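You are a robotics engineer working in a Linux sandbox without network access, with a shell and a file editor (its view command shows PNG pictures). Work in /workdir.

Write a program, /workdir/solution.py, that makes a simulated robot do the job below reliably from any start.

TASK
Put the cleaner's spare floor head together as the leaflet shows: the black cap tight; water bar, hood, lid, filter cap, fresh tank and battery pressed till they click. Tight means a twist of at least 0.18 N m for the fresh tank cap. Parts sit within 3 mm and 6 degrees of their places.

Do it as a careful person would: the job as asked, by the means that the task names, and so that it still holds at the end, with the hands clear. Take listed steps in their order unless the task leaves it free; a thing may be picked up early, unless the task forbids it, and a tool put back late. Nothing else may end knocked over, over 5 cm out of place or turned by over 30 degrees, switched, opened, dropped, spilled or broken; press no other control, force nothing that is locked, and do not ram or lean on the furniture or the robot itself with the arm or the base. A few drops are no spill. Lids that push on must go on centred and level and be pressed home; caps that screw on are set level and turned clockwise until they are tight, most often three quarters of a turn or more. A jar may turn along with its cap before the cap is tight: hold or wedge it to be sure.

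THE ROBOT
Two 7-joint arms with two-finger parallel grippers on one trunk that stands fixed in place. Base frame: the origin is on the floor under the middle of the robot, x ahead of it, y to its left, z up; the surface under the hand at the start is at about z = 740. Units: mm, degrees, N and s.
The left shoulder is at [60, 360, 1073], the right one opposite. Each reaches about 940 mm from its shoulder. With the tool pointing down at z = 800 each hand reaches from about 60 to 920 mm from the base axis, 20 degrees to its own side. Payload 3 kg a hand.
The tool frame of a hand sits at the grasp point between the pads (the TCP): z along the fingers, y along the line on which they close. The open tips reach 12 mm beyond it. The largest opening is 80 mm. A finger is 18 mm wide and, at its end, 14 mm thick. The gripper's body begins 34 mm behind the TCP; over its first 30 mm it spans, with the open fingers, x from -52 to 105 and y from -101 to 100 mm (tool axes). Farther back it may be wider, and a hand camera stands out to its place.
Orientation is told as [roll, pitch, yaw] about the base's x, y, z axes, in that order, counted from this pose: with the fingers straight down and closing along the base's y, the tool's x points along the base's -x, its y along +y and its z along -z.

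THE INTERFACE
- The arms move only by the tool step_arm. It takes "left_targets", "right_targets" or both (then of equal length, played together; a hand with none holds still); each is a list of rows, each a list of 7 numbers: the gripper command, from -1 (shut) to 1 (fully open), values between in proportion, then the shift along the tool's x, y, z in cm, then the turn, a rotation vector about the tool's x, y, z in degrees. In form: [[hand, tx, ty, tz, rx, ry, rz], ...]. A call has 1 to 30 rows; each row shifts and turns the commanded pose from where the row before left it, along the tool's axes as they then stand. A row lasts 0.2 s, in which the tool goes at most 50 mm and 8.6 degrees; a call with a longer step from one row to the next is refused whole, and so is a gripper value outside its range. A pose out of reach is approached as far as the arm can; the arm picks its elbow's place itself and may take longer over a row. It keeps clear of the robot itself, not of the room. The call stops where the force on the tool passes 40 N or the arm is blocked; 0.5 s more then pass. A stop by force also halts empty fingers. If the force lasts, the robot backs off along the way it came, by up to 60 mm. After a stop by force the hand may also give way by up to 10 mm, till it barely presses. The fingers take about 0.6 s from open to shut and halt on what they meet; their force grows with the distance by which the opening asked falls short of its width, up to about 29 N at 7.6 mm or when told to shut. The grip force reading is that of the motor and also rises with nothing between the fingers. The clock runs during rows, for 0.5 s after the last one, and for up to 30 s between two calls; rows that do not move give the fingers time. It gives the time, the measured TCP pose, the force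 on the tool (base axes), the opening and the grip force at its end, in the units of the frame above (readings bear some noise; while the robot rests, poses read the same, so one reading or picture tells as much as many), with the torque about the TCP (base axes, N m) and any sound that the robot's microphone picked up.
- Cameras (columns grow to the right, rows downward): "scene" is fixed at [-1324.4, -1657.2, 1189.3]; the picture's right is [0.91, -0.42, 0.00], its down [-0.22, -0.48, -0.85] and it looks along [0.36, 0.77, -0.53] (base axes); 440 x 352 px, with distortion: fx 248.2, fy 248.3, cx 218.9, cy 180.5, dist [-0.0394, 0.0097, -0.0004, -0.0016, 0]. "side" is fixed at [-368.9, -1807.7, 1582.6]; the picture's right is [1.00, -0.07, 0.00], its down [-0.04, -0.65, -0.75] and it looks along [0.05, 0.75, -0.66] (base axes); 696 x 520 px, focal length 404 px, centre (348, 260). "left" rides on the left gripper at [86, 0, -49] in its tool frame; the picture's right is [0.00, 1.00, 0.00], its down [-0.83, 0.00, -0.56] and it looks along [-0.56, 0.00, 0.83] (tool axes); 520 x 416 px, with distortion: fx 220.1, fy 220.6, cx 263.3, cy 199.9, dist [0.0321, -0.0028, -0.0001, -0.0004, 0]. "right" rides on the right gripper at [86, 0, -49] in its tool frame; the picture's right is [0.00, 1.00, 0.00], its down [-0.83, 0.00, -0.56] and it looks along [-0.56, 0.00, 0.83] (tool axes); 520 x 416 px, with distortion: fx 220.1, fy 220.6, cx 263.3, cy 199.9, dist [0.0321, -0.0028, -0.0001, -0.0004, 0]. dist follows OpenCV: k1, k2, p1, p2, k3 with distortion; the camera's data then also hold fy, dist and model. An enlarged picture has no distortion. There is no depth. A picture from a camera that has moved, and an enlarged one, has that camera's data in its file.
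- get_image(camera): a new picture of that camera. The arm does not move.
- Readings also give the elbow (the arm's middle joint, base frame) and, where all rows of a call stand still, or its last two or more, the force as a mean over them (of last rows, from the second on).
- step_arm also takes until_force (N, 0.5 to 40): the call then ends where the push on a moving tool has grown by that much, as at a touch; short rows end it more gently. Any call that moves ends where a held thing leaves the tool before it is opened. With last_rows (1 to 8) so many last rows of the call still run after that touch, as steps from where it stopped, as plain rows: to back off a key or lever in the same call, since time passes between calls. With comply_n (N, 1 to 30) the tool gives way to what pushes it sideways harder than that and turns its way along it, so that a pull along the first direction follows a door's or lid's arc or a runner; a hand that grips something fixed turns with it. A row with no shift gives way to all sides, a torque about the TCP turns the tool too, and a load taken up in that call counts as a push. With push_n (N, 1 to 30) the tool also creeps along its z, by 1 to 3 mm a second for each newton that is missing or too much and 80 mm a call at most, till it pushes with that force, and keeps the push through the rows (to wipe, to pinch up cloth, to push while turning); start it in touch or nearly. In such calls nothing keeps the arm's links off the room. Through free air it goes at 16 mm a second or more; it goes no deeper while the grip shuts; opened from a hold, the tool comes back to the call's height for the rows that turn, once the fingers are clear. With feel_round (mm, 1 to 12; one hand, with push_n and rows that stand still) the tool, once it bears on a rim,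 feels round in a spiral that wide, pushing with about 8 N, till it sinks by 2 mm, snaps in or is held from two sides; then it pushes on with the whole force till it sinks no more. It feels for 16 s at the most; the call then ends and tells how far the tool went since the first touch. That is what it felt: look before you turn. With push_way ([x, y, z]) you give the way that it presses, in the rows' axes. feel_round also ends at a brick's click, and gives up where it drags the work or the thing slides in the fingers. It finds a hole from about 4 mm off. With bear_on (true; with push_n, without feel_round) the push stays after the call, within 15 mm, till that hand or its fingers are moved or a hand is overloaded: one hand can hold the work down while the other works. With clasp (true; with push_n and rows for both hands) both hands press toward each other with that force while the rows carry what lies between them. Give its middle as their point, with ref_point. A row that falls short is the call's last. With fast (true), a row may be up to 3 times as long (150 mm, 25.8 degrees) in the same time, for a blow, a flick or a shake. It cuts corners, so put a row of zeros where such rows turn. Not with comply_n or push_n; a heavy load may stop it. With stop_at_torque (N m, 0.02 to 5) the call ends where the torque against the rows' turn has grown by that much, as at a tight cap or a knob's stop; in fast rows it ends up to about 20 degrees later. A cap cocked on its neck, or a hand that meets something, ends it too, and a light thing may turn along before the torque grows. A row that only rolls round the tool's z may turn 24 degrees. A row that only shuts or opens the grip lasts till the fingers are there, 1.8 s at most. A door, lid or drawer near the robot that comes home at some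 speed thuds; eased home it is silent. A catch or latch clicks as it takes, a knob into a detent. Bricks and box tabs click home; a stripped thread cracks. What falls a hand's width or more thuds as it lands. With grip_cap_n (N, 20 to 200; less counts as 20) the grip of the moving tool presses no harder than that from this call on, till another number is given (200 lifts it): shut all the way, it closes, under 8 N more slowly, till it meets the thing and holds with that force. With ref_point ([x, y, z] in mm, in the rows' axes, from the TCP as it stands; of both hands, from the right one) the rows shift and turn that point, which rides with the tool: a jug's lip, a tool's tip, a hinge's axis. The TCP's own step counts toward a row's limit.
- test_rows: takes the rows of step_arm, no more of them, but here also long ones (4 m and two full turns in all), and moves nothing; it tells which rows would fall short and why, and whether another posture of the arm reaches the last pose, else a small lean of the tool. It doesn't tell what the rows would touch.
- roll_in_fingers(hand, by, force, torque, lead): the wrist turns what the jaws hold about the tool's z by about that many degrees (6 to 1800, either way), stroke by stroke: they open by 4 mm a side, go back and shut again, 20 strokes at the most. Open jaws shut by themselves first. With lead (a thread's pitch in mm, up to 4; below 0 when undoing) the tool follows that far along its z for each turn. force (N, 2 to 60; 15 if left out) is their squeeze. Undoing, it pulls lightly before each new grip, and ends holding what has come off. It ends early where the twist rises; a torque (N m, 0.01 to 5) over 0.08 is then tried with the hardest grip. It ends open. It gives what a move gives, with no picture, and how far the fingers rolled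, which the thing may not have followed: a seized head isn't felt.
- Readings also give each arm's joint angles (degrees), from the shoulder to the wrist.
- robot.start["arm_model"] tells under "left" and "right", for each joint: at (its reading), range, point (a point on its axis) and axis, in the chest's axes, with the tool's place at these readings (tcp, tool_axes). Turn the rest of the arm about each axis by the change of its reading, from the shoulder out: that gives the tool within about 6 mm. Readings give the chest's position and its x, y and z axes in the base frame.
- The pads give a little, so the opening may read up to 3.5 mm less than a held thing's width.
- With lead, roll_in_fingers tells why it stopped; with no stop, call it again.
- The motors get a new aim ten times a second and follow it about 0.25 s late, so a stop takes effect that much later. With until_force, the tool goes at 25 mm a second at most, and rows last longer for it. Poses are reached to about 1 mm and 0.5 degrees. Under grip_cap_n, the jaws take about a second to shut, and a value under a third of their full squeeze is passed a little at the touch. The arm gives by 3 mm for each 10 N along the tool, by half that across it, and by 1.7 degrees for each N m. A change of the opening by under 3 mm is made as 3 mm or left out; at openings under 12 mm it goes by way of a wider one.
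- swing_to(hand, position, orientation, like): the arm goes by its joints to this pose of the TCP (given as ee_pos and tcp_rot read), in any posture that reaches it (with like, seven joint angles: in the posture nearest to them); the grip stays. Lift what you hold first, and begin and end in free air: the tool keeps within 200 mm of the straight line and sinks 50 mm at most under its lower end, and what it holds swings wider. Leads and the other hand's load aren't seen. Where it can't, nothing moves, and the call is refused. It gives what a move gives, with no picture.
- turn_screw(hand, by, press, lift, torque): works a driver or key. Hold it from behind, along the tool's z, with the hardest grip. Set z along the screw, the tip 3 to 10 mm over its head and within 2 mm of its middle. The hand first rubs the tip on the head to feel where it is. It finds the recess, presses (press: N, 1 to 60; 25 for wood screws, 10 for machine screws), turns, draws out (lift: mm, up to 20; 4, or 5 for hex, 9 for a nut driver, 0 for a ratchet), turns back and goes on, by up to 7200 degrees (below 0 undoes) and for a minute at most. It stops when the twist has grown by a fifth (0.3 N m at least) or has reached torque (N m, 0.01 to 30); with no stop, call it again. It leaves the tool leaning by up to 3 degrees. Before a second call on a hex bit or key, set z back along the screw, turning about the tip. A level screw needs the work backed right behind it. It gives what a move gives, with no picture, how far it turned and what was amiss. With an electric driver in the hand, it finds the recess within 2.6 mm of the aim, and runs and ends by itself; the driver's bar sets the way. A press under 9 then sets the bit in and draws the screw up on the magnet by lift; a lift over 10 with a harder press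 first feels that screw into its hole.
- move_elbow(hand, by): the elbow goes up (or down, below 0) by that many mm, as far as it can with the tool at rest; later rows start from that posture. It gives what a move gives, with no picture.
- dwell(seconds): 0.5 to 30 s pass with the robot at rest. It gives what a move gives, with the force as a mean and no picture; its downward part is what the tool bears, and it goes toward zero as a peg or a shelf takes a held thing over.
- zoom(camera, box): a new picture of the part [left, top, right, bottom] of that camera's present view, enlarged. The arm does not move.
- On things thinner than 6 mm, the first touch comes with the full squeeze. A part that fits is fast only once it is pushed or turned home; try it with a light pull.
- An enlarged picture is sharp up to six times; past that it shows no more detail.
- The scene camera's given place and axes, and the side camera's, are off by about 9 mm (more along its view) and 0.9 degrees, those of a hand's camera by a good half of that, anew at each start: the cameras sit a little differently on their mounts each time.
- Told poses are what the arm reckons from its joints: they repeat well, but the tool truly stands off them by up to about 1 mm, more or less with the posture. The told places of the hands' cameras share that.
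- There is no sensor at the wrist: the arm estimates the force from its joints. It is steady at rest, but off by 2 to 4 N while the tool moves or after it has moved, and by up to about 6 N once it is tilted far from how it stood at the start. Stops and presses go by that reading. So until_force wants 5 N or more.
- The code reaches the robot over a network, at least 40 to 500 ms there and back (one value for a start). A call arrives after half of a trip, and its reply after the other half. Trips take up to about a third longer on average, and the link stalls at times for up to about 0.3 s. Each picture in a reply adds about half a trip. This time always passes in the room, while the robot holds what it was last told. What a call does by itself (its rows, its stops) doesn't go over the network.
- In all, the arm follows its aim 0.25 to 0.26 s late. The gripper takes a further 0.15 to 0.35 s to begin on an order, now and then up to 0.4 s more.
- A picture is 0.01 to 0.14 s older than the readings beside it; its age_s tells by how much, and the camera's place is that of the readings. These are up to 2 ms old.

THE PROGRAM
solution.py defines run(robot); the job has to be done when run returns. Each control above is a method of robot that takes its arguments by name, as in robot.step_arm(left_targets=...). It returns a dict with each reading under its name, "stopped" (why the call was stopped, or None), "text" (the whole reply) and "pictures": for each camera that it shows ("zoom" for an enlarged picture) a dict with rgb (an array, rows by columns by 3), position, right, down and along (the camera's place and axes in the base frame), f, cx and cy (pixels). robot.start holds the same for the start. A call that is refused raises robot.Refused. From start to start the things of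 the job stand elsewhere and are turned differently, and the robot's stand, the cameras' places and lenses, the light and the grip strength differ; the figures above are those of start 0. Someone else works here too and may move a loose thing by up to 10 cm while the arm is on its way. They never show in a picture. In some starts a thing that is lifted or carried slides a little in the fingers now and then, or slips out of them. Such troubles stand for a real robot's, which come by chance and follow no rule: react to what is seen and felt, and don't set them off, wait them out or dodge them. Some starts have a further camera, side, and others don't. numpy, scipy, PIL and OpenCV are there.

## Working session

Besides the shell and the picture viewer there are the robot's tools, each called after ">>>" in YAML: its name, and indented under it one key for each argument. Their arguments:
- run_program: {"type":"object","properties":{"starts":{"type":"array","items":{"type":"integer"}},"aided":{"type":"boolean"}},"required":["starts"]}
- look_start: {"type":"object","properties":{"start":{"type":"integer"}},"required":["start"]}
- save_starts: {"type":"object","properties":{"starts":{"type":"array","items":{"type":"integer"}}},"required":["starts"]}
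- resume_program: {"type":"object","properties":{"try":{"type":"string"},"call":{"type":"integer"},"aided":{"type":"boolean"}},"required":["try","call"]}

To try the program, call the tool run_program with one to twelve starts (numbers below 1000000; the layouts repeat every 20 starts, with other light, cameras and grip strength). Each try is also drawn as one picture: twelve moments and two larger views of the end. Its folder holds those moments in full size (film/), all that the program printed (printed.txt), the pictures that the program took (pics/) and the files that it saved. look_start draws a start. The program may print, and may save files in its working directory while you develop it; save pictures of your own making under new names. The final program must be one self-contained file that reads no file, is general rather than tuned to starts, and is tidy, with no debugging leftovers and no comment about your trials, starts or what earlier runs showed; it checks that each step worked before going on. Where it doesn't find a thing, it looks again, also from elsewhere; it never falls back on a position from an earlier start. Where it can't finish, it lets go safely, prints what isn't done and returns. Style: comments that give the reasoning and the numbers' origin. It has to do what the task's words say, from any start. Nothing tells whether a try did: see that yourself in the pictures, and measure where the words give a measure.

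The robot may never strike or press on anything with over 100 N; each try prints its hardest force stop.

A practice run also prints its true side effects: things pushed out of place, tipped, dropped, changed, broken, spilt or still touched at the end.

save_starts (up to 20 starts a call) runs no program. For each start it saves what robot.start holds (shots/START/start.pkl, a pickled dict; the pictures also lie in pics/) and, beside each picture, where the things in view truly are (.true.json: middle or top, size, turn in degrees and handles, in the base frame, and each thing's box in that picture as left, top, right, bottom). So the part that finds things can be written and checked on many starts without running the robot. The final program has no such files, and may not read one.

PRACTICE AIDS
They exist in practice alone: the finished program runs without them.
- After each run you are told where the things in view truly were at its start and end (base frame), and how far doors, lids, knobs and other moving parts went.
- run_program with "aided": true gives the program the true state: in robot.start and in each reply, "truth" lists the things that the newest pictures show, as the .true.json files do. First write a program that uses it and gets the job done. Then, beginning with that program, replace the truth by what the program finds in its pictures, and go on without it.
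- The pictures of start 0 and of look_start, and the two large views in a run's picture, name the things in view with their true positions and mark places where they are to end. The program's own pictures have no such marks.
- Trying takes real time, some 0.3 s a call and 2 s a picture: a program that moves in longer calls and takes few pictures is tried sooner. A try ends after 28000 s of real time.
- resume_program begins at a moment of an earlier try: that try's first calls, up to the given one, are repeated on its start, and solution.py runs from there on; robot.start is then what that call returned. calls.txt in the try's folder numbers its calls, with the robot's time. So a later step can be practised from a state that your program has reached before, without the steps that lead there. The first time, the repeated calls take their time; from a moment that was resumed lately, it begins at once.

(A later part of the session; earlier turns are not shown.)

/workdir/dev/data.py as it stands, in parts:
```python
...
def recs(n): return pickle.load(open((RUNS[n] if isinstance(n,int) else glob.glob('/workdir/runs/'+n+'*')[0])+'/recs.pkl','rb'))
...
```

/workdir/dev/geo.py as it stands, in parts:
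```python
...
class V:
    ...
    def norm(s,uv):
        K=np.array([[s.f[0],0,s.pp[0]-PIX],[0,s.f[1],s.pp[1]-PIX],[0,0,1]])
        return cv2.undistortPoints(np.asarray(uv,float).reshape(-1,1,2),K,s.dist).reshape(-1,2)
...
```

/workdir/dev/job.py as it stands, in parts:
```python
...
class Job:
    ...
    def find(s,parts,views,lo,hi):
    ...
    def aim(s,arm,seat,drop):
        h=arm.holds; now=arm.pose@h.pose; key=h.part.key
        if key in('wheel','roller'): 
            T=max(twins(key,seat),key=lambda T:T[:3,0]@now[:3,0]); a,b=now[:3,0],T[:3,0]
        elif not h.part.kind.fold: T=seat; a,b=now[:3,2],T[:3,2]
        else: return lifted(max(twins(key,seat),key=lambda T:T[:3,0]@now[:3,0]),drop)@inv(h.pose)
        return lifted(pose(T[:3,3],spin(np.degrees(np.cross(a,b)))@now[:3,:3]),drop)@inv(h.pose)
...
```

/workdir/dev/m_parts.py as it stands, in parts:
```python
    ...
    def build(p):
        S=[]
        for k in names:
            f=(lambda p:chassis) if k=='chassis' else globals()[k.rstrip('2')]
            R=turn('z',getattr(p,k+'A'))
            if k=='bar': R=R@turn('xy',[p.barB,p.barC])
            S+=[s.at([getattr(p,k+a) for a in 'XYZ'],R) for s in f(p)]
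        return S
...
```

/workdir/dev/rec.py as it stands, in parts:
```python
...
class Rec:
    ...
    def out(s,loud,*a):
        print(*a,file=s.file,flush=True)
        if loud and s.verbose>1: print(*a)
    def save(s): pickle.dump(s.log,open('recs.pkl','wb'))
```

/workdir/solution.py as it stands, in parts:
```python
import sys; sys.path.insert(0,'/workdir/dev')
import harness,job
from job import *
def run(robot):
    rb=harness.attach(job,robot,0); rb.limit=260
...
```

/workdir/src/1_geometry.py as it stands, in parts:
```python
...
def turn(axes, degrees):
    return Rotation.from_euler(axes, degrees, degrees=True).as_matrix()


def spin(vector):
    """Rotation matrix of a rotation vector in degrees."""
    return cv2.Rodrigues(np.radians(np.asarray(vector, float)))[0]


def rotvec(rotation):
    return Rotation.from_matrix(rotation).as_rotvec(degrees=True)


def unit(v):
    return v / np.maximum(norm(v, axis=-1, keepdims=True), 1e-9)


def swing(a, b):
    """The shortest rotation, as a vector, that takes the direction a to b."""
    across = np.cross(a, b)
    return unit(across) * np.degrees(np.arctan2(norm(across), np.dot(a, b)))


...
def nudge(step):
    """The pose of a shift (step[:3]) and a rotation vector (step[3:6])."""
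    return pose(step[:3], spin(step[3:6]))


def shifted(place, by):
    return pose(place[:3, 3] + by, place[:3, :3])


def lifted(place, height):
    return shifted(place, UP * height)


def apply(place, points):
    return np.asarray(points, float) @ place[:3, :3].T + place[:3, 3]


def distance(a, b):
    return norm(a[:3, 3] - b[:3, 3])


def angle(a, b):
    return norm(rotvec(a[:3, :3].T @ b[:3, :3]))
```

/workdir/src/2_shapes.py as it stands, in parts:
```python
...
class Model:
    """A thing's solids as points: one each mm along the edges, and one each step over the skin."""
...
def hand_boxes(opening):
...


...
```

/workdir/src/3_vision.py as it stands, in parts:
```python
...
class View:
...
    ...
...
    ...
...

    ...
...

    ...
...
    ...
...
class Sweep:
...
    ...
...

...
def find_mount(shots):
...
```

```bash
    hood=Model([prism([(-40, 0), (39.5, 0), (39.5, 16.3), (30, 19.7), (15, 21.9), (0, 22.7), (-15, 21.9),
                       (-30, 19.7), (-40, 16.3)], -139.5, 139.5, 'teal'),
                block(22, 10, 4, [(0, 22.7), (0, 36), (2, 38)], 'grey'),
                box(-136.5, 136.5, -36.3, -27.1, 19.4, 20.4, 'white'), box(-136.5, 136.5, -41.3, -40, 1, 14.3, 'white')]),
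    dirty=Model([block(28, 48, 4.4, [(0, 0), (0, 78), (1.8, 78), (1.8, 4)], 'smoke'),
                 block(28.2, 48.2, 4.4, [(0, 67.6), (0, 73.9)], 'smoke', OPEN)]),
    basket=Model([block(24.3, 44.2, 4, [(0, 0), (0, 23.5), (3, 23.5), (3, 3.8)], 'yellow'),
                  lathe([(4.9, 3.8), (4.9, 64), (2.9, 66)], 'yellow')]),
    float=Model([lathe([(5.6, 0), (16, 0), (16, 23), (15, 24), (7.6, 24), (5.6, 22), (5.6, 0)], 'red', OPEN)]),
    lid=Model([block(25.8, 45, 3, [(0, 0), (0, 6)], 'lid'), block(28, 48, 5, [(0, 6), (0, 13.8), (.9, 14.7)], 'lid'),
               lathe([(20.9, 14.7), (20.9, 25.3), (19.6, 27), (19.2, 27), (17.9, 25.7), (17.9, 14.7)], 'lid', OPEN)]),
    foam=Model([lathe([(17.3, 0), (17.3, 20.8), (16.1, 22)], 'green')]),
    filter_cap=Model([lathe([(24.7, 0), (24.7, 26), (23.7, 27)], 'white'),
                      *(lathe([(r + 1.6, 27), (r + 1.6, 27.1), (r, 27.1), (r, 27)], 'mark', OPEN)
                        for r in (4.2, 9.2, 14.2, 19.2))]),
    fresh=Model([block(25.7, 47.6, 7, [(0, 0), (0, 23.7)], 'base'),
                 block(25.7, 47.6, 7, [(0, 23.7), (0, 66.9), (3.1, 70)], 'milk', (False, True)),
                 lathe([(16.8, 70), (16.8, 87.2), (14.1, 87.2), (14.1, 70.1)], 'milk', OPEN).at((0, -23, 0))]),
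    sieve=Model([lathe([(13.4, 0), (13.4, 15), (16.4, 15), (16.4, 23), (12.8, 23), (11.8, 22), (11.8, 2)],
                       ['mesh'] * 2 + ['blue'] * 6)]),
    cap=Model([lathe([(21, 0), (21, 25.5), (20.5, 26)], 'black')]),
    battery=Model([block(22.1, 30.1, 4.5, [(0, 0), (0, 40)], 'base'),
                   block(22.1, 30.1, 4.5, [(0, 40), (0, 46.1), (1.9, 48)], 'grey', (False, True)),
                   *(box(-9.9, 9.9, y - 2.8, y + 2.8, 48, 48.3, 'teal') for y in (-19, 19))]))


def hand_boxes(opening):
    """The hand as boxes in the tool frame, (low, high) along x, y and z: each finger from its tip back,
    the body, its plug, the camera and the wrist. From the task's figures and the fingers' own outline."""
    finger = [(-8.8, 8.8, 0, 14.3, -6.5, 12), (-9.5, 9.5, 7.5, 19, -12, -6.5),
              (-10, 10, 10, 22, -17, -12), (-10.5, 10.5, 12.5, 25, -34, -17)]
    half = opening / 2
    boxes = [(x0, x1, y0 + half, y1 + half, z0, z1) for x0, x1, y0, y1, z0, z1 in finger]
    boxes += [(x0, x1, -y1, -y0, z0, z1) for x0, x1, y0, y1, z0, z1 in boxes]
    boxes += [(-23, 23, -102, 102, -55, -34), (-31, 31, -102, 102, -110, -55), (-52, -29, -18, 18, -83, -45),
              (23, 115, -16, 16, -90, -45), (-55, 55, -55, 55, -260, -100)]
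    return np.array(boxes, float).reshape(-1, 3, 2)


def corners(boxes):
    return boxes[..., [0, 1, 2], CORNERS]


def gap_to_points(tool, opening, points, enough=10):
    """How near the hand comes to the points (below 0: how far they reach into it), up to enough."""
    boxes, gap = hand_boxes(opening), enough
    lowest = apply(tool, corners(boxes))[..., 2].min()
    local = apply(inv(tool), points[points[:, 2] > lowest - enough])
    local = local[((local > boxes[:, :, 0].min(0) - enough) & (local < boxes[:, :, 1].max(0) + enough)).all(1)]
    for bounds in boxes:
        near = local[(local[:, 2] > bounds[2, 0] - enough) & (local[:, 2] < bounds[2, 1] + enough)]
        if len(near):
            out = np.maximum(bounds[:, 0] - near, near - bounds[:, 1])
            gap = min(gap, np.where(out.max(1) > 0, norm(np.maximum(out, 0), axis=1), out.max(1)).min())
    return gap


def clearance(tool, opening, points):
    """The hand's least distance from the points and the trays' floor, here and on its way straight up."""
    gap = apply(tool, corners(hand_boxes(opening)))[..., 2].min() - TABLE - TRAY
    for height in (0, 30, 70):
        if gap > 0:
            gap = min(gap, gap_to_points(lifted(tool, height), opening, points))
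    return gap


E
cat > 3_vision.py <<'E'
# ------------------------------------------------------------------------------------------------ vision

# A colour is (brightness, red over green, green over blue), all as logarithms, so that shade changes
# only the first. The wooden top fills most of a view and so gives each camera's colour cast.
WOOD = np.array([.26, .37])
COLOURS = dict(
    slate=(4.1, 0, -.02), steel=(4.4, .02, .01), lid=(4.2, .02, 0), black=(3.7, .02, 0), base=(3.8, .01, 0),
    tyre=(4.55, .03, .02), mesh=(4.2, .03, 0), grey=(4.8, -.01, -.01), smoke=(4.65, .01, .05),
    white=(5.1, .02, .04), hub=(5.0, .03, .04), fleece=(5.1, 0, .03), milk=(5.1, .02, -.03), paper=(5.0, .03, .07),
    teal=(4.3, -.7, 0), blue=(4.5, -.37, -.39), orange=(4.3, .6, .6), yellow=(4.4, .17, .9), red=(4.55, .9, .11),
    green=(4.55, -.65, .49))


def sample(image, pixels):
    return cv2.remap(image, np.asarray(pixels, np.float32), None, cv2.INTER_LINEAR)


class View:
    """A picture, with its camera's pose and lens."""

    def __init__(self, picture, place=None, cast=(0, 0)):
        self.rgb, self.pose, self.cast = picture['rgb'], place, cast
        self.focus = np.array([picture['f'], picture.get('fy', picture['f'])])
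        self.centre = np.array([picture['cx'], picture['cy']])
        self.distortion = picture.get('dist', [0] * 5)
        self.size = np.array(self.rgb.shape[1::-1])
        self.free = np.ones(self.rgb.shape[:2], np.uint8)       # 0 where the hand is in the way
        self.likenesses = {}

    @property
    def eye(self):
        return self.pose[:3, 3]

    def local(self, points):
        return (np.asarray(points, float) - self.eye) @ self.pose[:3, :3]

    def project(self, points):
        local = self.local(points)
        depth = np.maximum(local[..., 2], 1e-3)
        x, y = local[..., 0] / depth, local[..., 1] / depth
        k1, k2, p1, p2, k3 = self.distortion
        if k1:
            r = np.minimum(x * x + y * y, 4)        # the lens polynomial holds only near the picture
            gain = 1 + r * (k1 + r * (k2 + r * k3))
            x, y = x * gain + 2 * p1 * x * y + p2 * (r + 2 * x * x), y * gain + p1 * (r + 2 * y * y) + 2 * p2 * x * y
        return np.stack([x, y], -1) * self.focus + self.centre

    def inside(self, pixels, margin=0):
        return ((pixels >= margin) & (pixels <= self.size - 1 - margin)).all(-1)

    def is_free(self, pixels):
        column, row = pixels.round().astype(int).T
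        return self.free[row, column] > 0

    def blank(self, points):
        """Leave out what the hull of the points hides."""
        points = points[self.local(points)[:, 2] > 1]
        if len(points):
            cv2.fillConvexPoly(self.free, cv2.convexHull(self.project(points).round().astype(np.int32)), 0)

    @cached_property
    def smooth(self):
        return cv2.GaussianBlur(self.rgb.astype(np.float32), (0, 0), .7)

    @cached_property
    def contrast(self):
        """What edges are sought in: log brightness and two log colour ratios, with dark grain damped."""
        return np.log(self.smooth + 20) @ np.float32([[.33, 1.2, 0], [.34, -1.2, -1.2], [.33, 0, 1.2]])

    @cached_property
    def tones(self):
        return np.log(self.smooth + 8) @ np.float32([[1 / 3, 1, 0], [1 / 3, -1, 1], [1 / 3, 0, -1]])

    def colour_cast(self):
        """How far the commonest tint near that of wood is off it, found by mean shift."""
        tints, mode = self.tones[self.free > 0][:, 1:], WOOD + .04
        for width in (.1, .08, .06, .05, .04, .04, .04):
            weights = np.exp(-((tints - mode) ** 2).sum(1) / 2 / width ** 2)
            mode = np.average(tints, 0, weights * (tints.sum(1) > mode.sum() - .15) + 1e-12)   # the trays are paler
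        return mode - WOOD

    def tint_along(self, tint):
        """Each pixel's tint along a given one, and across it."""
        a, b = unit(np.array(tint))
        tints = self.tones[..., 1:] - self.cast
        return tints @ [a, b], tints @ [b, -a]

    @cached_property
    def ground(self):
        """How well each pixel passes for wood or tray, plus a little for anything else."""
        along, across = self.tint_along(WOOD)
        return .05 + np.exp(-(((along - np.clip(along, .15, .5)) / .04) ** 2 + (across / .045) ** 2
                              + ((self.tones[..., 0] - 4.65) / .5) ** 2) / 2)

    def likeness(self, colour):
        """From 0 to 1 for each pixel: how much better it passes for this colour than for the ground."""
        if colour not in self.likenesses:
            brightness, *tint = COLOURS[colour]
            strength, darker = norm(tint), self.tones[..., 0] - brightness
            if strength < .2:
                miss = (((self.tones[..., 1:] - self.cast - tint) / .05) ** 2).sum(-1) + (darker / .35) ** 2
            else:
                # Gloss pales a strong colour, but pale orange would be wood.
                along, across = self.tint_along(tint)
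                allowed = np.clip(along, strength * (.8 if colour == 'orange' else .45), 2 * strength)
                miss = ((along - allowed) / .06) ** 2 + (across / (.04 + .12 * abs(along))) ** 2 + (darker / .8) ** 2
            like = np.exp(-miss / 2)
            self.likenesses[colour] = (like / (like + self.ground)).astype(np.float32)
        return self.likenesses[colour]

    def depth_map(self, points, cell):
        """The distance to the nearest of the points, in square cells of so many pixels."""
        pixels = self.project(points)
        seen = self.inside(pixels)
        column, row = (pixels[seen] / cell).astype(int).T
        width, height = (self.size / cell).astype(int) + 1
        nearest = np.full(width * height, 1e4, np.float32)
        np.minimum.at(nearest, row * width + column, norm(points[seen] - self.eye, axis=1).astype(np.float32))
        return nearest.reshape(height, width)

    def cover(self, points):
        """A depth map, in cells of 2 pixels, of a sparse cloud whose points are spread to 2.5 mm."""
        points = points[self.local(points)[:, 2] > 20]
        spread = 2.5 * self.focus[0] / self.local(points)[:, 2] / 2
        spread = np.ceil(1.3 ** np.ceil(np.log(spread) / np.log(1.3))).astype(int)     # a few sizes do
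        nearest = self.depth_map(points[:0], 2)
        for size in np.unique(spread):
            nearest = np.minimum(nearest, cv2.erode(self.depth_map(points[spread == size], 2), np.ones((size, size), np.uint8)))
        return nearest

    def visible_edges(self, model, place, cover=None):
        """The model's edge points, about 4 pixels apart, that nothing hides: itself, the cover or the hand."""
        points, sight = apply(place, model.edge), apply(inv(place), self.eye) - model.edge
        pixels, ranges, sight = self.project(points), norm(sight, axis=1), unit(sight)
        left, right = (model.left * sight).sum(1), (model.right * sight).sum(1)
        i = np.flatnonzero(np.where(model.sharp, np.maximum(left, right) > .03, left * right < 0)
                           & self.inside(pixels, 3) & (abs((model.tangent * sight).sum(1)) < .95))
        if not len(i):
            return i
        scale = self.focus[0] / max(np.percentile(self.local(points[i])[:, 2], 10), 20)
        i, cell = i[::max(1, int(4 / scale))], 1.25 * model.step * scale
        own = cv2.dilate(self.depth_map(apply(place, model.skin - .4 * model.normal), cell),
                         cv2.getStructuringElement(cv2.MORPH_CROSS, (3, 3)))
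        seen = self.is_free(pixels[i]) & (ranges[i] < own[tuple((pixels[i, ::-1] / cell).astype(int).T)] + 1)
        if cover is not None:
            seen &= ranges[i] < cover[tuple((pixels[i, ::-1] / 2).astype(int).T)] + 6
        return i[seen]

    def find_edges(self, points, tangents, reach, keep=10):
        """Search across each model edge, so many mm either way, for the strongest edges of the picture.
        Gives the direction of search in space, the finds' offsets and strengths, and the mm in a pixel."""
        pixels = self.project(points)
        slope = np.stack([self.project(points + step) - pixels for step in np.eye(3) * .1], -1) * 10
        along = unit(np.einsum('nij,nj->ni', slope, tangents))
        across = along[:, ::-1] * [1, -1]
        direction = np.einsum('ni,nij->nj', across, slope)
        grain = 1 / norm(direction, axis=1)
        half = max(int(np.ceil(reach / np.median(grain))), 2) + 2
        steps = np.arange(-half, half + 1)
        line = pixels[:, None] + across[:, None] * steps[:, None]
        profile = sum(cv2.remap(self.contrast, (line + along[:, None] * side).astype(np.float32), None,
                                cv2.INTER_LINEAR, borderMode=cv2.BORDER_REPLICATE) for side in (-1.5, 0, 1.5)) / 3
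        rise = norm(profile[:, 2:] - profile[:, :-2], axis=2)
        before, peak, after = rise[:, :-2], rise[:, 1:-1], rise[:, 2:]
        # A step of 6 % counts half; beyond that, contrast tells little more.
        strength = np.where((peak > before) & (peak >= after), peak ** 2 / (peak ** 2 + .06 ** 2), 0)
        offset = (steps[2:-2] + .5 * (before - after) / np.minimum(before - 2 * peak + after, -1e-6)) * grain[:, None]
        strength, offset = (np.pad(x, ((0, 0), (0, keep))) for x in (strength, np.where(strength > 0, offset, 0)))
        best = np.argsort(-strength, 1)[:, :keep]
        return unit(direction), np.take_along_axis(offset, best, 1), np.take_along_axis(strength, best, 1), grain


def balanced(groups):
    """Weights by which a thing's few end edges count nearly as much as its many long ones."""
    weights = (np.bincount(groups)[groups] + 3.0) ** -.75
    return weights / weights.sum()


def agreement(slopes, offsets, strengths, weights, reach, tolerance):
    """A quick function that tells, for many trial moves at once, the share of edges that they meet."""
    some = slice(None, None, len(slopes) // 600 + 1)
    slopes, weights = slopes[some], weights[some] / weights[some].sum()
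    grid = np.arange(-reach - tolerance, reach + tolerance, tolerance / 3)
    table = (strengths[some, :, None] * np.exp(-((offsets[some, :, None] - grid) / tolerance) ** 2 / 2)).max(1)

    def share(moves):
        cells = np.clip(((moves @ slopes.T - grid[0]) * 3 / tolerance + .5).astype(int), 0, len(grid) - 1)
        return table[np.arange(len(slopes)), cells] @ weights
    return share


def best_move(share, spread):
    """A random search, ever narrower about the best trials, with a slight liking for small moves."""
    def score(moves):
        return share(moves) - .004 * ((moves / spread) ** 2).sum(-1)
    random = np.random.default_rng(0)
    moves = random.normal(size=(3000, 6)) * spread * random.uniform(.2, 1.5, (3000, 1))
    moves = moves[np.argsort(-score(moves))[:24]]
    for width in (.4, .25, .15, .08):
        trials = moves[:, None] + random.normal(size=(24, 60, 6)) * spread * width * np.linspace(0, 1.5, 60)[:, None]
        moves = trials[np.arange(24), score(trials).argmax(1)]
    return moves[score(moves).argmax()]


def refine(slopes, offsets, strengths, grain, spread, expected, widths):
    """Least squares with soft matches, over narrowing widths. Gives the move and how well each edge is met."""
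    move, prior = np.zeros(len(spread)), np.diag(1 / np.square(spread))
    for width in widths:
        variance = width ** 2 + (grain / 2) ** 2
        match = strengths * np.exp(-(offsets - (slopes @ move)[:, None]) ** 2 / (2 * variance[:, None]))
        total = match.sum(1)
        # An edge may have no match at all (0.15); neighbours along an edge err together (0.1).
        weight = .1 * total / (total + .15) / variance
        target = (match * offsets).sum(1) / np.maximum(total, 1e-12)
        move = np.linalg.solve((slopes.T * weight) @ slopes + prior, slopes.T @ (weight * target) + prior @ expected)
    return move, match.max(1)


def model_edges(view, model, place, cover, reach):
    """find_edges for a model. Also gives the points, and their groups for weighing."""
    i = view.visible_edges(model, place, cover)
    if len(i) < 8:
        return None
    points, sight = apply(place, model.edge[i]), apply(inv(place), view.eye) - model.edge[i]
    direction, offsets, strengths, grain = view.find_edges(points, model.tangent[i] @ place[:3, :3].T, reach)
    outline = (((model.left[i] * sight).sum(1) > 0) != ((model.right[i] * sight).sum(1) > 0)) & ~model.printed[i]
    if model.bold:
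        # A bold colour has to end at the outline: that tells a comb's end from its teeth.
        outward = np.sign(((model.left[i] + model.right[i]) @ place[:3, :3].T * direction).sum(1))
        step = (outward * np.maximum(2.5 * grain, 1))[:, None]
        inner, outer = (sample(view.likeness(model.bold), view.project(points[:, None] + direction[:, None] * at[..., None]))
                        for at in (offsets - step, offsets + step))
        coloured = outline & (model.edge_colour[i] == model.bold)
        strengths[coloured] *= np.clip(.25 + 1.5 * (inner - outer), .2, 1)[coloured]
    return points, direction, offsets, strengths, grain, model.group[i] + 6 * outline


def fit(things, views, spread, reach, fine, hiding=None, frame=None):
    """Lay things, (model, pose) pairs that move as one, on the pictures' edges.

    spread is how far they may be off (x, y, z and turns about them, in the given frame), reach how far
    edges are sought, fine the last matching width, and hiding a cloud of what may stand before them.
    Gives the move, to be put before their poses, and the share of edges met: about a half to three
    quarters for a thing that is there, a quarter or less by chance."""
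    model, place = things[0]
    frame = pose(apply(place, model.middle)) if frame is None else frame
    # A seventh unknown lets the model grow by its own error, a quarter mm, which would else read as depth.
    spread, moved, move = np.r_[spread, .25 / norm(model.size)], np.zeros(7), np.eye(4)
    covers = [None if hiding is None else view.cover(hiding) for view in views]
    tolerance = max(reach / 8, 1.5 * fine)
    for stage, span in enumerate((reach, 2.5 * tolerance, 3 * fine)):
        rows = []
        for view, cover in zip(views, covers):
            for model, place in things:
                found = model_edges(view, model, move @ place, cover, span)
                if found:
                    points, direction, *finds = found
                    turning = np.radians(np.cross(points - frame[:3, 3], direction))
                    growing = ((points - apply(move @ place, model.middle)) * direction).sum(1)
                    rows.append((np.c_[direction @ frame[:3, :3], turning @ frame[:3, :3], growing], *finds))
        if not rows:
            return move, 0.0
        slopes, offsets, strengths, grain, groups = map(np.concatenate, zip(*rows))
        if stage == 0:
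            step = best_move(agreement(slopes[:, :6], offsets, strengths, balanced(groups), reach, tolerance), spread[:6])
        else:
            step, met = refine(slopes, offsets, strengths, grain, spread, -moved, np.linspace(span / 3, fine, 4))
        moved[:6] += step[:6]
        move = frame @ nudge(step) @ inv(frame) @ move
    return move, met @ balanced(groups)


def colour_match(model, place, views, region=True):
    """From 0 to 1: how well the pictures show the model's colours, over a region of its skin.
    Small patches count by the root of their area, so that a stripe or a band matters."""
    some = np.flatnonzero(np.broadcast_to(region, len(model.skin)))
    some = some[::len(some) // 700 + 1]
    points, normals, sums = apply(place, model.skin[some]), model.normal[some] @ place[:3, :3].T, {}
    for view in views:
        pixels, facing = view.project(points), (unit(view.eye - points) * normals).sum(1)
        i = np.flatnonzero(view.inside(pixels, 1) & (facing > 0))
        if len(i):
            cell = 2.5 * view.focus[0] / max(view.local(points[i])[:, 2].mean(), 20)
            nearest = view.depth_map(apply(place, model.skin), cell)[tuple((pixels[i, ::-1] / cell).astype(int).T)]
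            i = i[(norm(points[i] - view.eye, axis=1) < nearest + 5) & view.is_free(pixels[i])]
        for colour in set(model.colour[some[i]]):
            j = i[model.colour[some[i]] == colour]
            like = view.likeness(colour)[tuple(pixels[j, ::-1].round().astype(int).T)]
            sums[colour] = sums.get(colour, 0) + np.array([like @ facing[j], facing[j].sum()])
    return sum(like / area ** .5 for like, area in sums.values()) / (sum(area ** .5 for _, area in sums.values()) + 1e-9)


class Sweep:
    """Pictures from above, laid onto level planes over a stretch of the table. What truly lies in a plane
    falls on the same cells in all of them, so a model can be slid over the stack to find its like."""
    CELL, PLANES_APART = 3.0, 6.0

    def __init__(self, views, low, high):
        self.views, self.low = views, np.array(low, float)
        self.xy = np.stack(np.meshgrid(*(np.arange(a, b, self.CELL) for a, b in zip(low, high)), indexing='ij'), -1)
        self.shape, self.planes, self.layers, self.grain = self.xy.shape[:2], {}, {}, []
        for view in views:
            # Edges as complex numbers of twice their angle, so that dark-light and light-dark are alike.
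            dx, dy = (cv2.Sobel(view.contrast, -1, *order, scale=.25) for order in ((1, 0), (0, 1)))
            edges = ((dx + 1j * dy) ** 2).sum(-1)
            edges /= abs(edges) + .1 ** 2
            blur = max(.6, 1.3 * view.focus[0] / (view.eye[2] - TABLE))
            self.grain.append(cv2.GaussianBlur(np.dstack([edges.real, edges.imag]).astype(np.float32), (0, 0), blur))

    def plane(self, level):
        """Each view's pixels for the cells of a plane, and its say there: the steeper, the more."""
        if level not in self.planes:
            points = np.dstack([self.xy, np.full(self.shape, TABLE + level * self.PLANES_APART)])
            pixels = [view.project(points).astype(np.float32) for view in self.views]
            says = [sample(view.free.astype(np.float32), at) * (unit(view.eye - points)[..., 2] ** 4).astype(np.float32)
                    for view, at in zip(self.views, pixels)]
            self.planes[level] = pixels, says / (sum(says) + .05)
        return self.planes[level]

    def layer(self, level, what):
        """The edges ('edge'), or the likeness to a colour, in a plane."""
        if (level, what) not in self.layers:
            total = 0
            for view, grain, pixels, say in zip(self.views, self.grain, *self.plane(level)):
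                if what == 'edge':
                    edges = sample(grain, pixels) @ np.complex64([1, 1j])
                    normal = np.sqrt(edges)
                    x, y = (d[..., 0] * normal.real + d[..., 1] * normal.imag for d in np.gradient(pixels, axis=(0, 1)))
                    total = total + say * abs(edges) * (x + 1j * y) ** 2 / (x * x + y * y + 1e-9)
                else:
                    total = total + say * sample(view.likeness(what), pixels)
            self.layers[level, what] = total
        return self.layers[level, what]

    def cells(self, points):
        return ((points[:, :2] - self.low) / self.CELL).round().astype(np.int32)

    def scan(self, model, rest, floor, yaws):
        """Slide the model, resting so at this height, over all cells in each yaw of a range. Gives the
        best score for each cell, and a function for the pose that goes with it."""
        skin = model.skin @ rest.T
        foot = np.r_[(skin.min(0) + skin.max(0))[:2] / 2, skin[:, 2].min() - floor]
        skin, edge, tangent = skin - foot, model.edge @ rest.T - foot, model.tangent @ rest.T
        radius = norm(skin[:, :2], axis=1).max()

        # Of what shows from above, 90 edge points and 50 of the skin stand for the model.
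        def column(points):
            return tuple((points[:, :2] / 2 + radius / 2 + 2).round().astype(int).T)
        top = np.zeros((int(radius) + 6,) * 2)
        np.maximum.at(top, column(skin), skin[:, 2])
        left, right = model.left @ rest[2], model.right @ rest[2]
        lines = np.flatnonzero(np.where(model.sharp, np.maximum(left, right) > .3, (left > 0) != (right > 0))
                               & ~model.printed & (abs(tangent[:, 2]) < .6) & (edge[:, 2] < floor + 130)
                               & (edge[:, 2] > cv2.erode(top, np.ones((3, 3)))[column(edge)] - 1))
        lines = lines[np.searchsorted(np.cumsum(balanced(model.group[lines])), np.linspace(.005, .995, 90))]
        faces = np.flatnonzero((model.normal @ rest[2] > .3) & (skin[:, 2] > top[column(skin)] - 3 - model.step)
                               & (skin[:, 2] < floor + 130))
        faces = np.random.default_rng(0).choice(faces, 50)
        margin, padded = int(radius / self.CELL) + 2, {}

        def under(point, what):
            key = round((point[2] - TABLE) / self.PLANES_APART), what
            if key not in padded:
                padded[key] = np.pad(self.layer(*key), margin)
            i, j = (point[:2] / self.CELL).round().astype(int) + margin
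            return padded[key][i:i + self.shape[0], j:j + self.shape[1]]
        best, best_yaw = np.full(self.shape, -1.0), np.zeros(self.shape)
        step = np.clip(230 / radius, 2, 12)        # the model's rim moves 4 mm from one yaw to the next
        for yaw in np.linspace(*yaws, int(np.ptp(yaws) / step) + 1, endpoint=False):
            turned = turn('z', yaw).T
            normals = (-(tangent[lines] @ turned @ [1, -1j, 0]) ** 2).astype(np.complex64)
            edges = sum(under(point, 'edge') * n for point, n in zip(edge[lines] @ turned, normals)).real / len(lines)
            colours = sum(map(under, skin[faces] @ turned, model.colour[faces])) / len(faces)
            score = edges * (colours + .2)
            best_yaw[score > best], best = yaw, np.maximum(best, score)
        return best, lambda i, j: pose([*self.xy[i, j], 0], turn('z', best_yaw[i, j])) @ pose(-foot, rest)


# The hand camera in the tool frame as the task gives it, and the ends of the straight edges of a finger
# that it sees, with the fingers shut.
MOUNT = pose((86, 0, -49), turn('xyz', [-34.23, 0, 90]))
FINGER_EDGES = np.array([
    [(6.8, 2.1, 11), (8.1, 11.9, 10.4)], [(9.3, 9.2, 9), (9.55, 9.15, -4)], [(7.5, 7.75, -6.4), (-8, 7.75, -6.4)],
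    [(-8.05, 2, -5.9), (-8.1, 6.5, -6)], [(9.35, 14.2, 7.5), (9.45, 14.2, -4.5)], [(9.55, 15.5, -6.35), (10.85, 23.5, -20.3)],
    [(-8.25, 7.75, -6.45), (-9, 12.95, -15.45)], [(11.05, 25, -23), (11.05, 25.05, -29)]])


def find_mount(shots):
    """Where the camera truly sits on the hand, from (view, opening) pairs that show the fingers. It may be
    some 6 mm and 0.6 degrees off its given place, far more than the seats allow. Also gives the share met."""
    def finds(mount, reach):
        rows = []
        for view, opening in shots:
            starts, ends = (np.r_[x, x * [1, -1, 1]] for x in (FINGER_EDGES + [0, opening / 2, 0]).transpose(1, 0, 2))
            points = np.concatenate([starts + t * (ends - starts) for t in np.linspace(.05, .95, 10)])
            view.pose = mount
            seen = view.inside(view.project(points), 3)
            direction, *rest = view.find_edges(points[seen], np.tile(unit(ends - starts), (10, 1))[seen], reach, 14)
            direction = direction @ mount[:3, :3]
            rows.append((-np.c_[direction, np.radians(np.cross(view.local(points[seen]), direction))], *rest))
        return [np.concatenate(x) for x in zip(*rows)]
    slopes, offsets, strengths, _ = finds(MOUNT, 22)
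    shifts = np.stack(np.meshgrid(*[np.arange(-19.5, 20, 1.5)] * 3), -1).reshape(-1, 3)
    mount = MOUNT @ pose(shifts[agreement(slopes[:, :3], offsets, strengths, np.ones(len(slopes)), 22, 1.0)(shifts).argmax()])
    for reach, widths in ((3, (1.5, 1.2, 1, 1)), (2, (.8, .6, .5, .5)), (1.5, (.5, .4, .3)),
                          (1, (.3, .2, .15)), (1, (.15, .1, .1, .1))):
        given = inv(mount) @ MOUNT
        step, met = refine(*finds(mount, reach), [6] * 3 + [.6] * 3, np.r_[given[:3, 3], rotvec(given[:3, :3])], widths)
        mount = mount @ nudge(step)
    return mount, met.mean()


E
cd /workdir && python3 - <<'E'
import pickle
for n,name in((200,'small dirty-water tank'),(205,'red float'),(209,'dirty tank lid')):
    R=pickle.load(open(f'runs/018_start{n}/recs.pkl','rb'))
    print(n,[(r['call'],r['hand'][0],[t['centre'][:2] for t in r['truth'] if t['name']==name]) for r in R])
S=pickle.load(open('runs/013_start18/state_146.pkl','rb')); print([k for k in S['now']], S['now'].get('heard'))
E
```

```text
200 [(9, 'l', [[782.0, -180.0]]), (10, 'l', [[782.0, -180.0]]), (21, 'l', [[782.0, -180.0]]), (32, 'l', [[782.0, -180.0]]), (43, 'l', [[782.0, -180.0]]), (58, 'r', [[782.0, -180.0]]), (73, 'l', [[782.0, -180.0]]), (85, 'r', [[782.0, -180.0]]), (95, 'r', [[781.0, -271.0]])]
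205 [(9, 'l', [[490.0, -187.0]]), (20, 'l', [[490.0, -187.0]]), (32, 'r', [[490.0, -187.0]]), (43, 'r', [[490.0, -187.0]]), (53, 'r', [[509.0, -163.0]]), (62, 'l', [[509.0, -163.0]]), (74, 'r', [[509.0, -163.0]]), (85, 'r', [[509.0, -163.0]])]
209 [(9, 'l', [[419.0, -254.0]]), (20, 'l', [[419.0, -254.0]]), (21, 'l', [[419.0, -254.0]]), (32, 'l', [[419.0, -254.0]]), (44, 'r', [[419.0, -254.0]]), (58, 'r', [[440.0, -232.0]]), (70, 'l', [[440.0, -232.0]]), (82, 'r', [[440.0, -232.0]]), (93, 'r', [[440.0, -232.0]])]
['stopped', 'text', 'time_s', 'left_ee_pos', 'left_tcp_rot', 'left_force', 'left_torque', 'left_grip_width', 'left_finger_force', 'left_joint angles', 'left_elbow', 'right_ee_pos', 'right_tcp_rot', 'right_force', 'right_torque', 'right_grip_width', 'right_finger_force', 'right_joint angles', 'right_elbow', 'chest position', 'chest axes', 'truth', 'arm_model', "right joints allow a turn about the tool's z of", "left joints allow a turn about the tool's z of", 'left_mean force', 'right_mean force', '2.10 times; it has an f, cx and cy of its own', '2.15 times; it has an f, cx and cy of its own', '2.14 times; it has an f, cx and cy of its own', 'taken', '1.97 times; it has an f, cx and cy of its own', '2.66 times; it has an f, cx and cy of its own', '2.02 times; it has an f, cx and cy of its own', '2.67 times; it has an f, cx and cy of its own', '1.45 times; it has an f, cx and cy of its own', '2.70 times; it has an f, cx and cy of its own', '1.46 times; it has an f, cx and cy of its own', '2.68 times; it has an f, cx and cy of its own', '1.74 times; it has an f, cx and cy of its own', '2.74 times; it has an f, cx and cy of its own', '1.69 times; it has an f, cx and cy of its own', '2.75 times; it has an f, cx and cy of its own', 'stopped in row 3 (right hand)', 'heard',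 '1.49 times; it has an f, cx and cy of its own'] snap
```

```bash
cd /workdir/src && cat > 4_arm.py <<'E'
# -------------------------------------------------------------------------------------------------- arms

STILL = [0] * 6
GIVE_ALONG, GIVE_ACROSS = .3, .15       # mm that the arm gives for each N, from the task


class Trouble(Exception):
    """Something went otherwise than planned. The step is planned anew from what is known now."""


class Dropped(Trouble):
    """The fingers are empty, though they were not opened."""


class Unfinished(Exception):
    """The job cannot be taken further."""


class Rig:
    """The robot, its newest readings, and a count of the catches that are heard to take or to let go."""

    def __init__(self, robot):
        self.robot, self.now, self.clicks = robot, dict(robot.start), 0

    def call(self, control, **arguments):
        reply = getattr(self.robot, control)(**arguments)
        self.now.update(reply)
        heard = str(reply.get('heard', ''))
        self.clicks += len(re.findall('snap|click', heard)) - len(re.findall('pop', heard))
        return reply


class Arm:
    def __init__(self, rig, name):
        self.rig, self.name = rig, name
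        model = rig.now['arm_model'][name]
        chest = pose(rig.now['chest position'], np.transpose(rig.now['chest axes']))
        self.home, self.limits = np.array(model['at']), np.array(model['range'])
        self.pivots, self.axes = apply(chest, model['point']), unit(np.array(model['axis']) @ chest[:3, :3].T)
        self.home_tool = chest @ pose(model['tcp'], Rotation.from_matrix(np.transpose(model['tool_axes'])).as_matrix())
        self.shoulder, self.roll_sign = self.pivots[0], np.sign(self.axes[6] @ self.home_tool[:3, 2])
        self.lens, self.mount, self.cast = View(rig.now['pictures'][name]), MOUNT, None
        self.aim, self.opening, self.load = self.pose, 80.0, None

    def read(self, what):
        return np.array(self.rig.now[f'{self.name}_{what}'])

    @property
    def pose(self):
        return pose(self.read('ee_pos'), turn('xyz', self.read('tcp_rot')) @ DOWN)

    def forward(self, joints):
        """The tool's pose at these joint angles, and each joint's pivot and axis."""
        rotation, offset, pivots, axes = LEVEL, np.zeros(3), [], []
        for pivot, axis, change in zip(self.pivots, self.axes, joints - self.home):
            pivots.append(rotation @ pivot + offset)
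            axes.append(rotation @ axis)
            rotation = rotation @ spin(axis * change)
            offset = pivots[-1] - rotation @ pivot
        return pose(offset, rotation) @ self.home_tool, np.array(pivots), np.array(axes)

    def solve(self, tool, joints=None):
        """Joint angles for a pose, elbow up and 5 degrees inside the limits, or None. The robot picks its
        own; these tell what is in reach, and which way round the wrist has to roll."""
        if joints is None:
            joints = self.home.copy()
            wanted, given = ((x[:2, 3] - self.shoulder[:2]) @ [1, 1j] for x in (tool, self.home_tool))
            joints[0] += np.angle(wanted / given, deg=True) * self.axes[0, 2]
            x = self.forward(joints)[0][:3, :3].T @ tool[:3, 0]
            joints[6] += np.degrees(np.arctan2(x[1], x[0])) * self.roll_sign
        joints, (low, high) = np.array(joints, float), self.limits.T + [[5], [-5]]
        ease = np.array([1, 1, .4, 1, .7, 1, 1])        # the joints that swing the elbow are spared
        for _ in range(30):
            now, pivots, axes = self.forward(joints)
            error = np.r_[tool[:3, 3] - now[:3, 3], 3 * rotvec(tool[:3, :3] @ now[:3, :3].T)]
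            if abs(error).max() < .5:
                joints[6] = (joints[6] - low[6]) % 360 + low[6]
                return joints if joints[6] < high[6] else None
            slopes = np.r_[np.radians(np.cross(axes, now[:3, 3] - pivots)).T, 3 * axes.T] * ease
            step = ease * (slopes.T @ np.linalg.solve(slopes @ slopes.T + .05 * np.eye(6), error))
            joints += step * min(1, 20 / abs(step).max())
            joints[:6] = np.clip(joints[:6], low[:6], high[:6])
        return None

    def send(self, rows, **options):
        """Run rows of (shift in mm, turn). Gives the reason if they were stopped."""
        stopped = None
        for first in range(0, len(rows), 30):
            batch = np.array(rows[first:first + 30], float)
            targets = [[self.opening / 40 - 1, *row] for row in (batch / [10, 10, 10, 1, 1, 1]).tolist()]
            stopped = self.rig.call('step_arm', **{self.name + '_targets': targets}, **options)['stopped']
            for row in batch:
                self.aim = self.aim @ nudge(row)
            self.follow_aim(stopped, options)
            if stopped:
                break
        # Empty jaws run shut, unless they were asked only to nip something soft.
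        if self.load and (self.read('grip_width') < 3 or self.read('finger_force') < 1):
            raise Dropped('it slipped from the fingers')
        return stopped

    def follow_aim(self, stopped, options):
        """Rows count from the commanded pose, which is not told. The measured one scatters about it by
        half a mm, so it is reckoned from the rows and only drawn towards the readings."""
        miss = inv(self.aim) @ self.pose
        if 'push_n' in options and not stopped:
            self.aim = self.pose if 'feel_round' in options else self.aim
            self.aim[2, 3] = self.pose[2, 3] - GIVE_ALONG * self.read('force')[2]
        elif stopped or distance(self.aim, self.pose) > 2 or angle(self.aim, self.pose) > 1.5:
            self.aim = self.pose
        else:
            self.aim = self.aim @ nudge(.3 * np.r_[miss[:3, 3], rotvec(miss[:3, :3])])

    def go(self, *goals, step=35, **options):
        """Straight from pose to pose, in rows of at most step mm and 8.3 degrees (8.6 are allowed)."""
        start, joints, rows = self.aim, self.read('joint angles'), []
        for goal in goals:
            way, roll = goal[:3, 3] - start[:3, 3], 0
            if angle(start, goal) > 20 or norm(way[:2]) > 100:
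                # The wrist has less than a full turn, so the shorter way round is not always open.
                there = self.solve(goal)
                if there is not None:
                    roll, joints = (there[6] - joints[6]) * self.roll_sign, there
            rest = rotvec(start[:3, :3].T @ goal[:3, :3] @ turn('z', -roll))
            least = int(max(norm(way) / step, norm(rest + [0, 0, roll]) / 7.5)) + 1
            for count in range(least, least + 100):
                axes = [start[:3, :3] @ spin(rest * t) @ spin([0, 0, roll * t]) for t in np.linspace(0, 1, count + 1)]
                turns = [rotvec(a.T @ b) for a, b in zip(axes, axes[1:])]
                if norm(turns, axis=1).max() < 8.3:
                    break
            rows += [[*(a.T @ way / count), *by] for a, by in zip(axes, turns)]
            start = goal
        return self.send(rows, **options)

    def lower(self, goal):
        """Go to a pose below, or until something is touched. Gives the height that is left.
        8 N is safely more than the force reading errs by."""
        self.go(goal, step=5, until_force=8)
        return self.pose[2, 3] - goal[2, 3]

    def rise(self, height):
        self.go(lifted(self.aim, height), step=10)

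    def grip(self, opening):
        self.opening = float(np.clip(opening, 0, 80))
        self.send([STILL] * 3)

    def look(self, points=None):
        """A picture from the hand's camera, enlarged about the points if that gains anything."""
        size, place, window = self.lens.size, self.pose @ self.mount, None
        if points is not None:
            self.lens.pose = place
            pixels = np.clip(self.lens.project(points), 0, size)
            share = max(((np.ptp(pixels, axis=0) + 20) / size).max(), .2)
            if share < .85:
                corner = np.clip((pixels.min(0) + pixels.max(0) - share * size) / 2, 0, size - share * size)
                window = [*corner, *(corner + share * size)]
        view = View(self.picture(window), place, self.cast)
        # The fingers and the near face of the body hide what is behind them.
        for bounds in hand_boxes(self.read('grip_width'))[:9] + [-1, 1]:
            view.blank(apply(self.pose, np.clip(corners(bounds), [-99, -75, -45], [99, 75, 99])))
        if self.cast is None:
            self.cast = view.cast = view.colour_cast()
        return view

    def picture(self, window=None):
        if window is None:
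            return self.rig.call('get_image', camera=self.name)['pictures'][self.name]
        return self.rig.call('zoom', camera=self.name, box=[round(x) for x in window])['pictures']['zoom']

    def calibrate(self):
        """Find the camera's place from the fingers, nearly shut and wide open, in the picture's lower half."""
        shots, (width, height) = [], self.lens.size
        for opening, lefts in ((20, [.26]), (80, [0, .52])):
            self.grip(opening)
            for left in lefts:
                window = [left * width, .52 * height, (left + .48) * width, height]
                shots.append((View(self.picture(window)), self.read('grip_width')))
        self.mount, met = find_mount(shots)
        say('mount', self.name, show(inv(MOUNT) @ self.mount), round(met, 2))  #DEV
        return met > .6


E
cat > 5_parts.py <<'E'
# ------------------------------------------------------------------------------------- parts and leaflet

@dataclass
class Grip:
    tool: np.ndarray        # the tool's pose in the part's frame
    width: float
    gap: float              # room between each pad and the part on the way down
    cost: float


PADS = 6                    # the pads touch this far beyond the TCP: their ends hold, and the body stays high


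def grips(contact, across, width, leans=(0,), gap=7, cost=0):
    """Grips that close along the part's x or y on a point, leaning about that line by each angle."""
    return [Grip(pose(contact, turn('z', yaw + 90 * (across == 'x')) @ DOWN @ turn('y', lean)) @ pose((0, 0, -PADS)),
                 width, gap, cost + min(abs(lean), 60) / 30) for lean in leans for yaw in (0, 180)]


SLIGHT, LEANING, ANY_WAY = (0, -15, 15), (0, -15, 15, -30, 30), range(-180, 180, 15)
ON_SIDE, ON_FLANK, ON_OTHER_FLANK, UPSIDE_DOWN = turn('x', 90), turn('y', 90), turn('y', -90), turn('x', 180)


@dataclass
class Kind:
    name: str
    fold: int = 1           # ways round in which it fits alike; 0 for any
    grips: tuple = ()
    mouth: float = 0        # how far above its place it first meets its seat
    drops: tuple = (0,)     # heights above its place at which to let go, where the fingers cannot follow it in
    press: tuple = ()       # for a part that clicks: where fingertips can press it, and their opening
    spare: tuple = ()       # grips for standing it up
    lies: tuple = ()        # other ways in which it may be found lying
    falls: tuple = ()       # and after a fall


# In the order of search: large things first, since what is found is ruled out for the rest.
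KINDS = dict(
    chassis=Kind('chassis'),
    leaflet=Kind('leaflet'),
    hood=Kind('hood', 1, grips((0, 0, 30.5), 'y', 20, LEANING), 14, press=((0, 0, 38), 0), falls=[UPSIDE_DOWN]),
    bar=Kind('water bar', 2, grips((0, 0, 21.5), 'y', 14.2, SLIGHT), 11, press=((0, 0, 24), 0), falls=[ON_SIDE]),
    roller=Kind('roller', 2, grips((0, 0, 2), 'y', 46, gap=6), 32, (13, 15, 17)),
    basket=Kind('basket', 2, grips((0, 0, 54), 'y', 9.8, SLIGHT), 76,
                spare=grips((0, 0, 54), 'y', 9.8, ANY_WAY) + grips((0, 0, 54), 'x', 9.8, ANY_WAY), falls=[ON_FLANK]),
    float=Kind('float', 0, grips((0, 0, 14), 'y', 32), 72, (36, 45),
               spare=grips((0, 0, 14), 'y', 32, ANY_WAY), falls=[ON_SIDE]),
    foam=Kind('foam filter', 0, grips((0, 0, 18), 'y', 34.6), 12.3, (2,),
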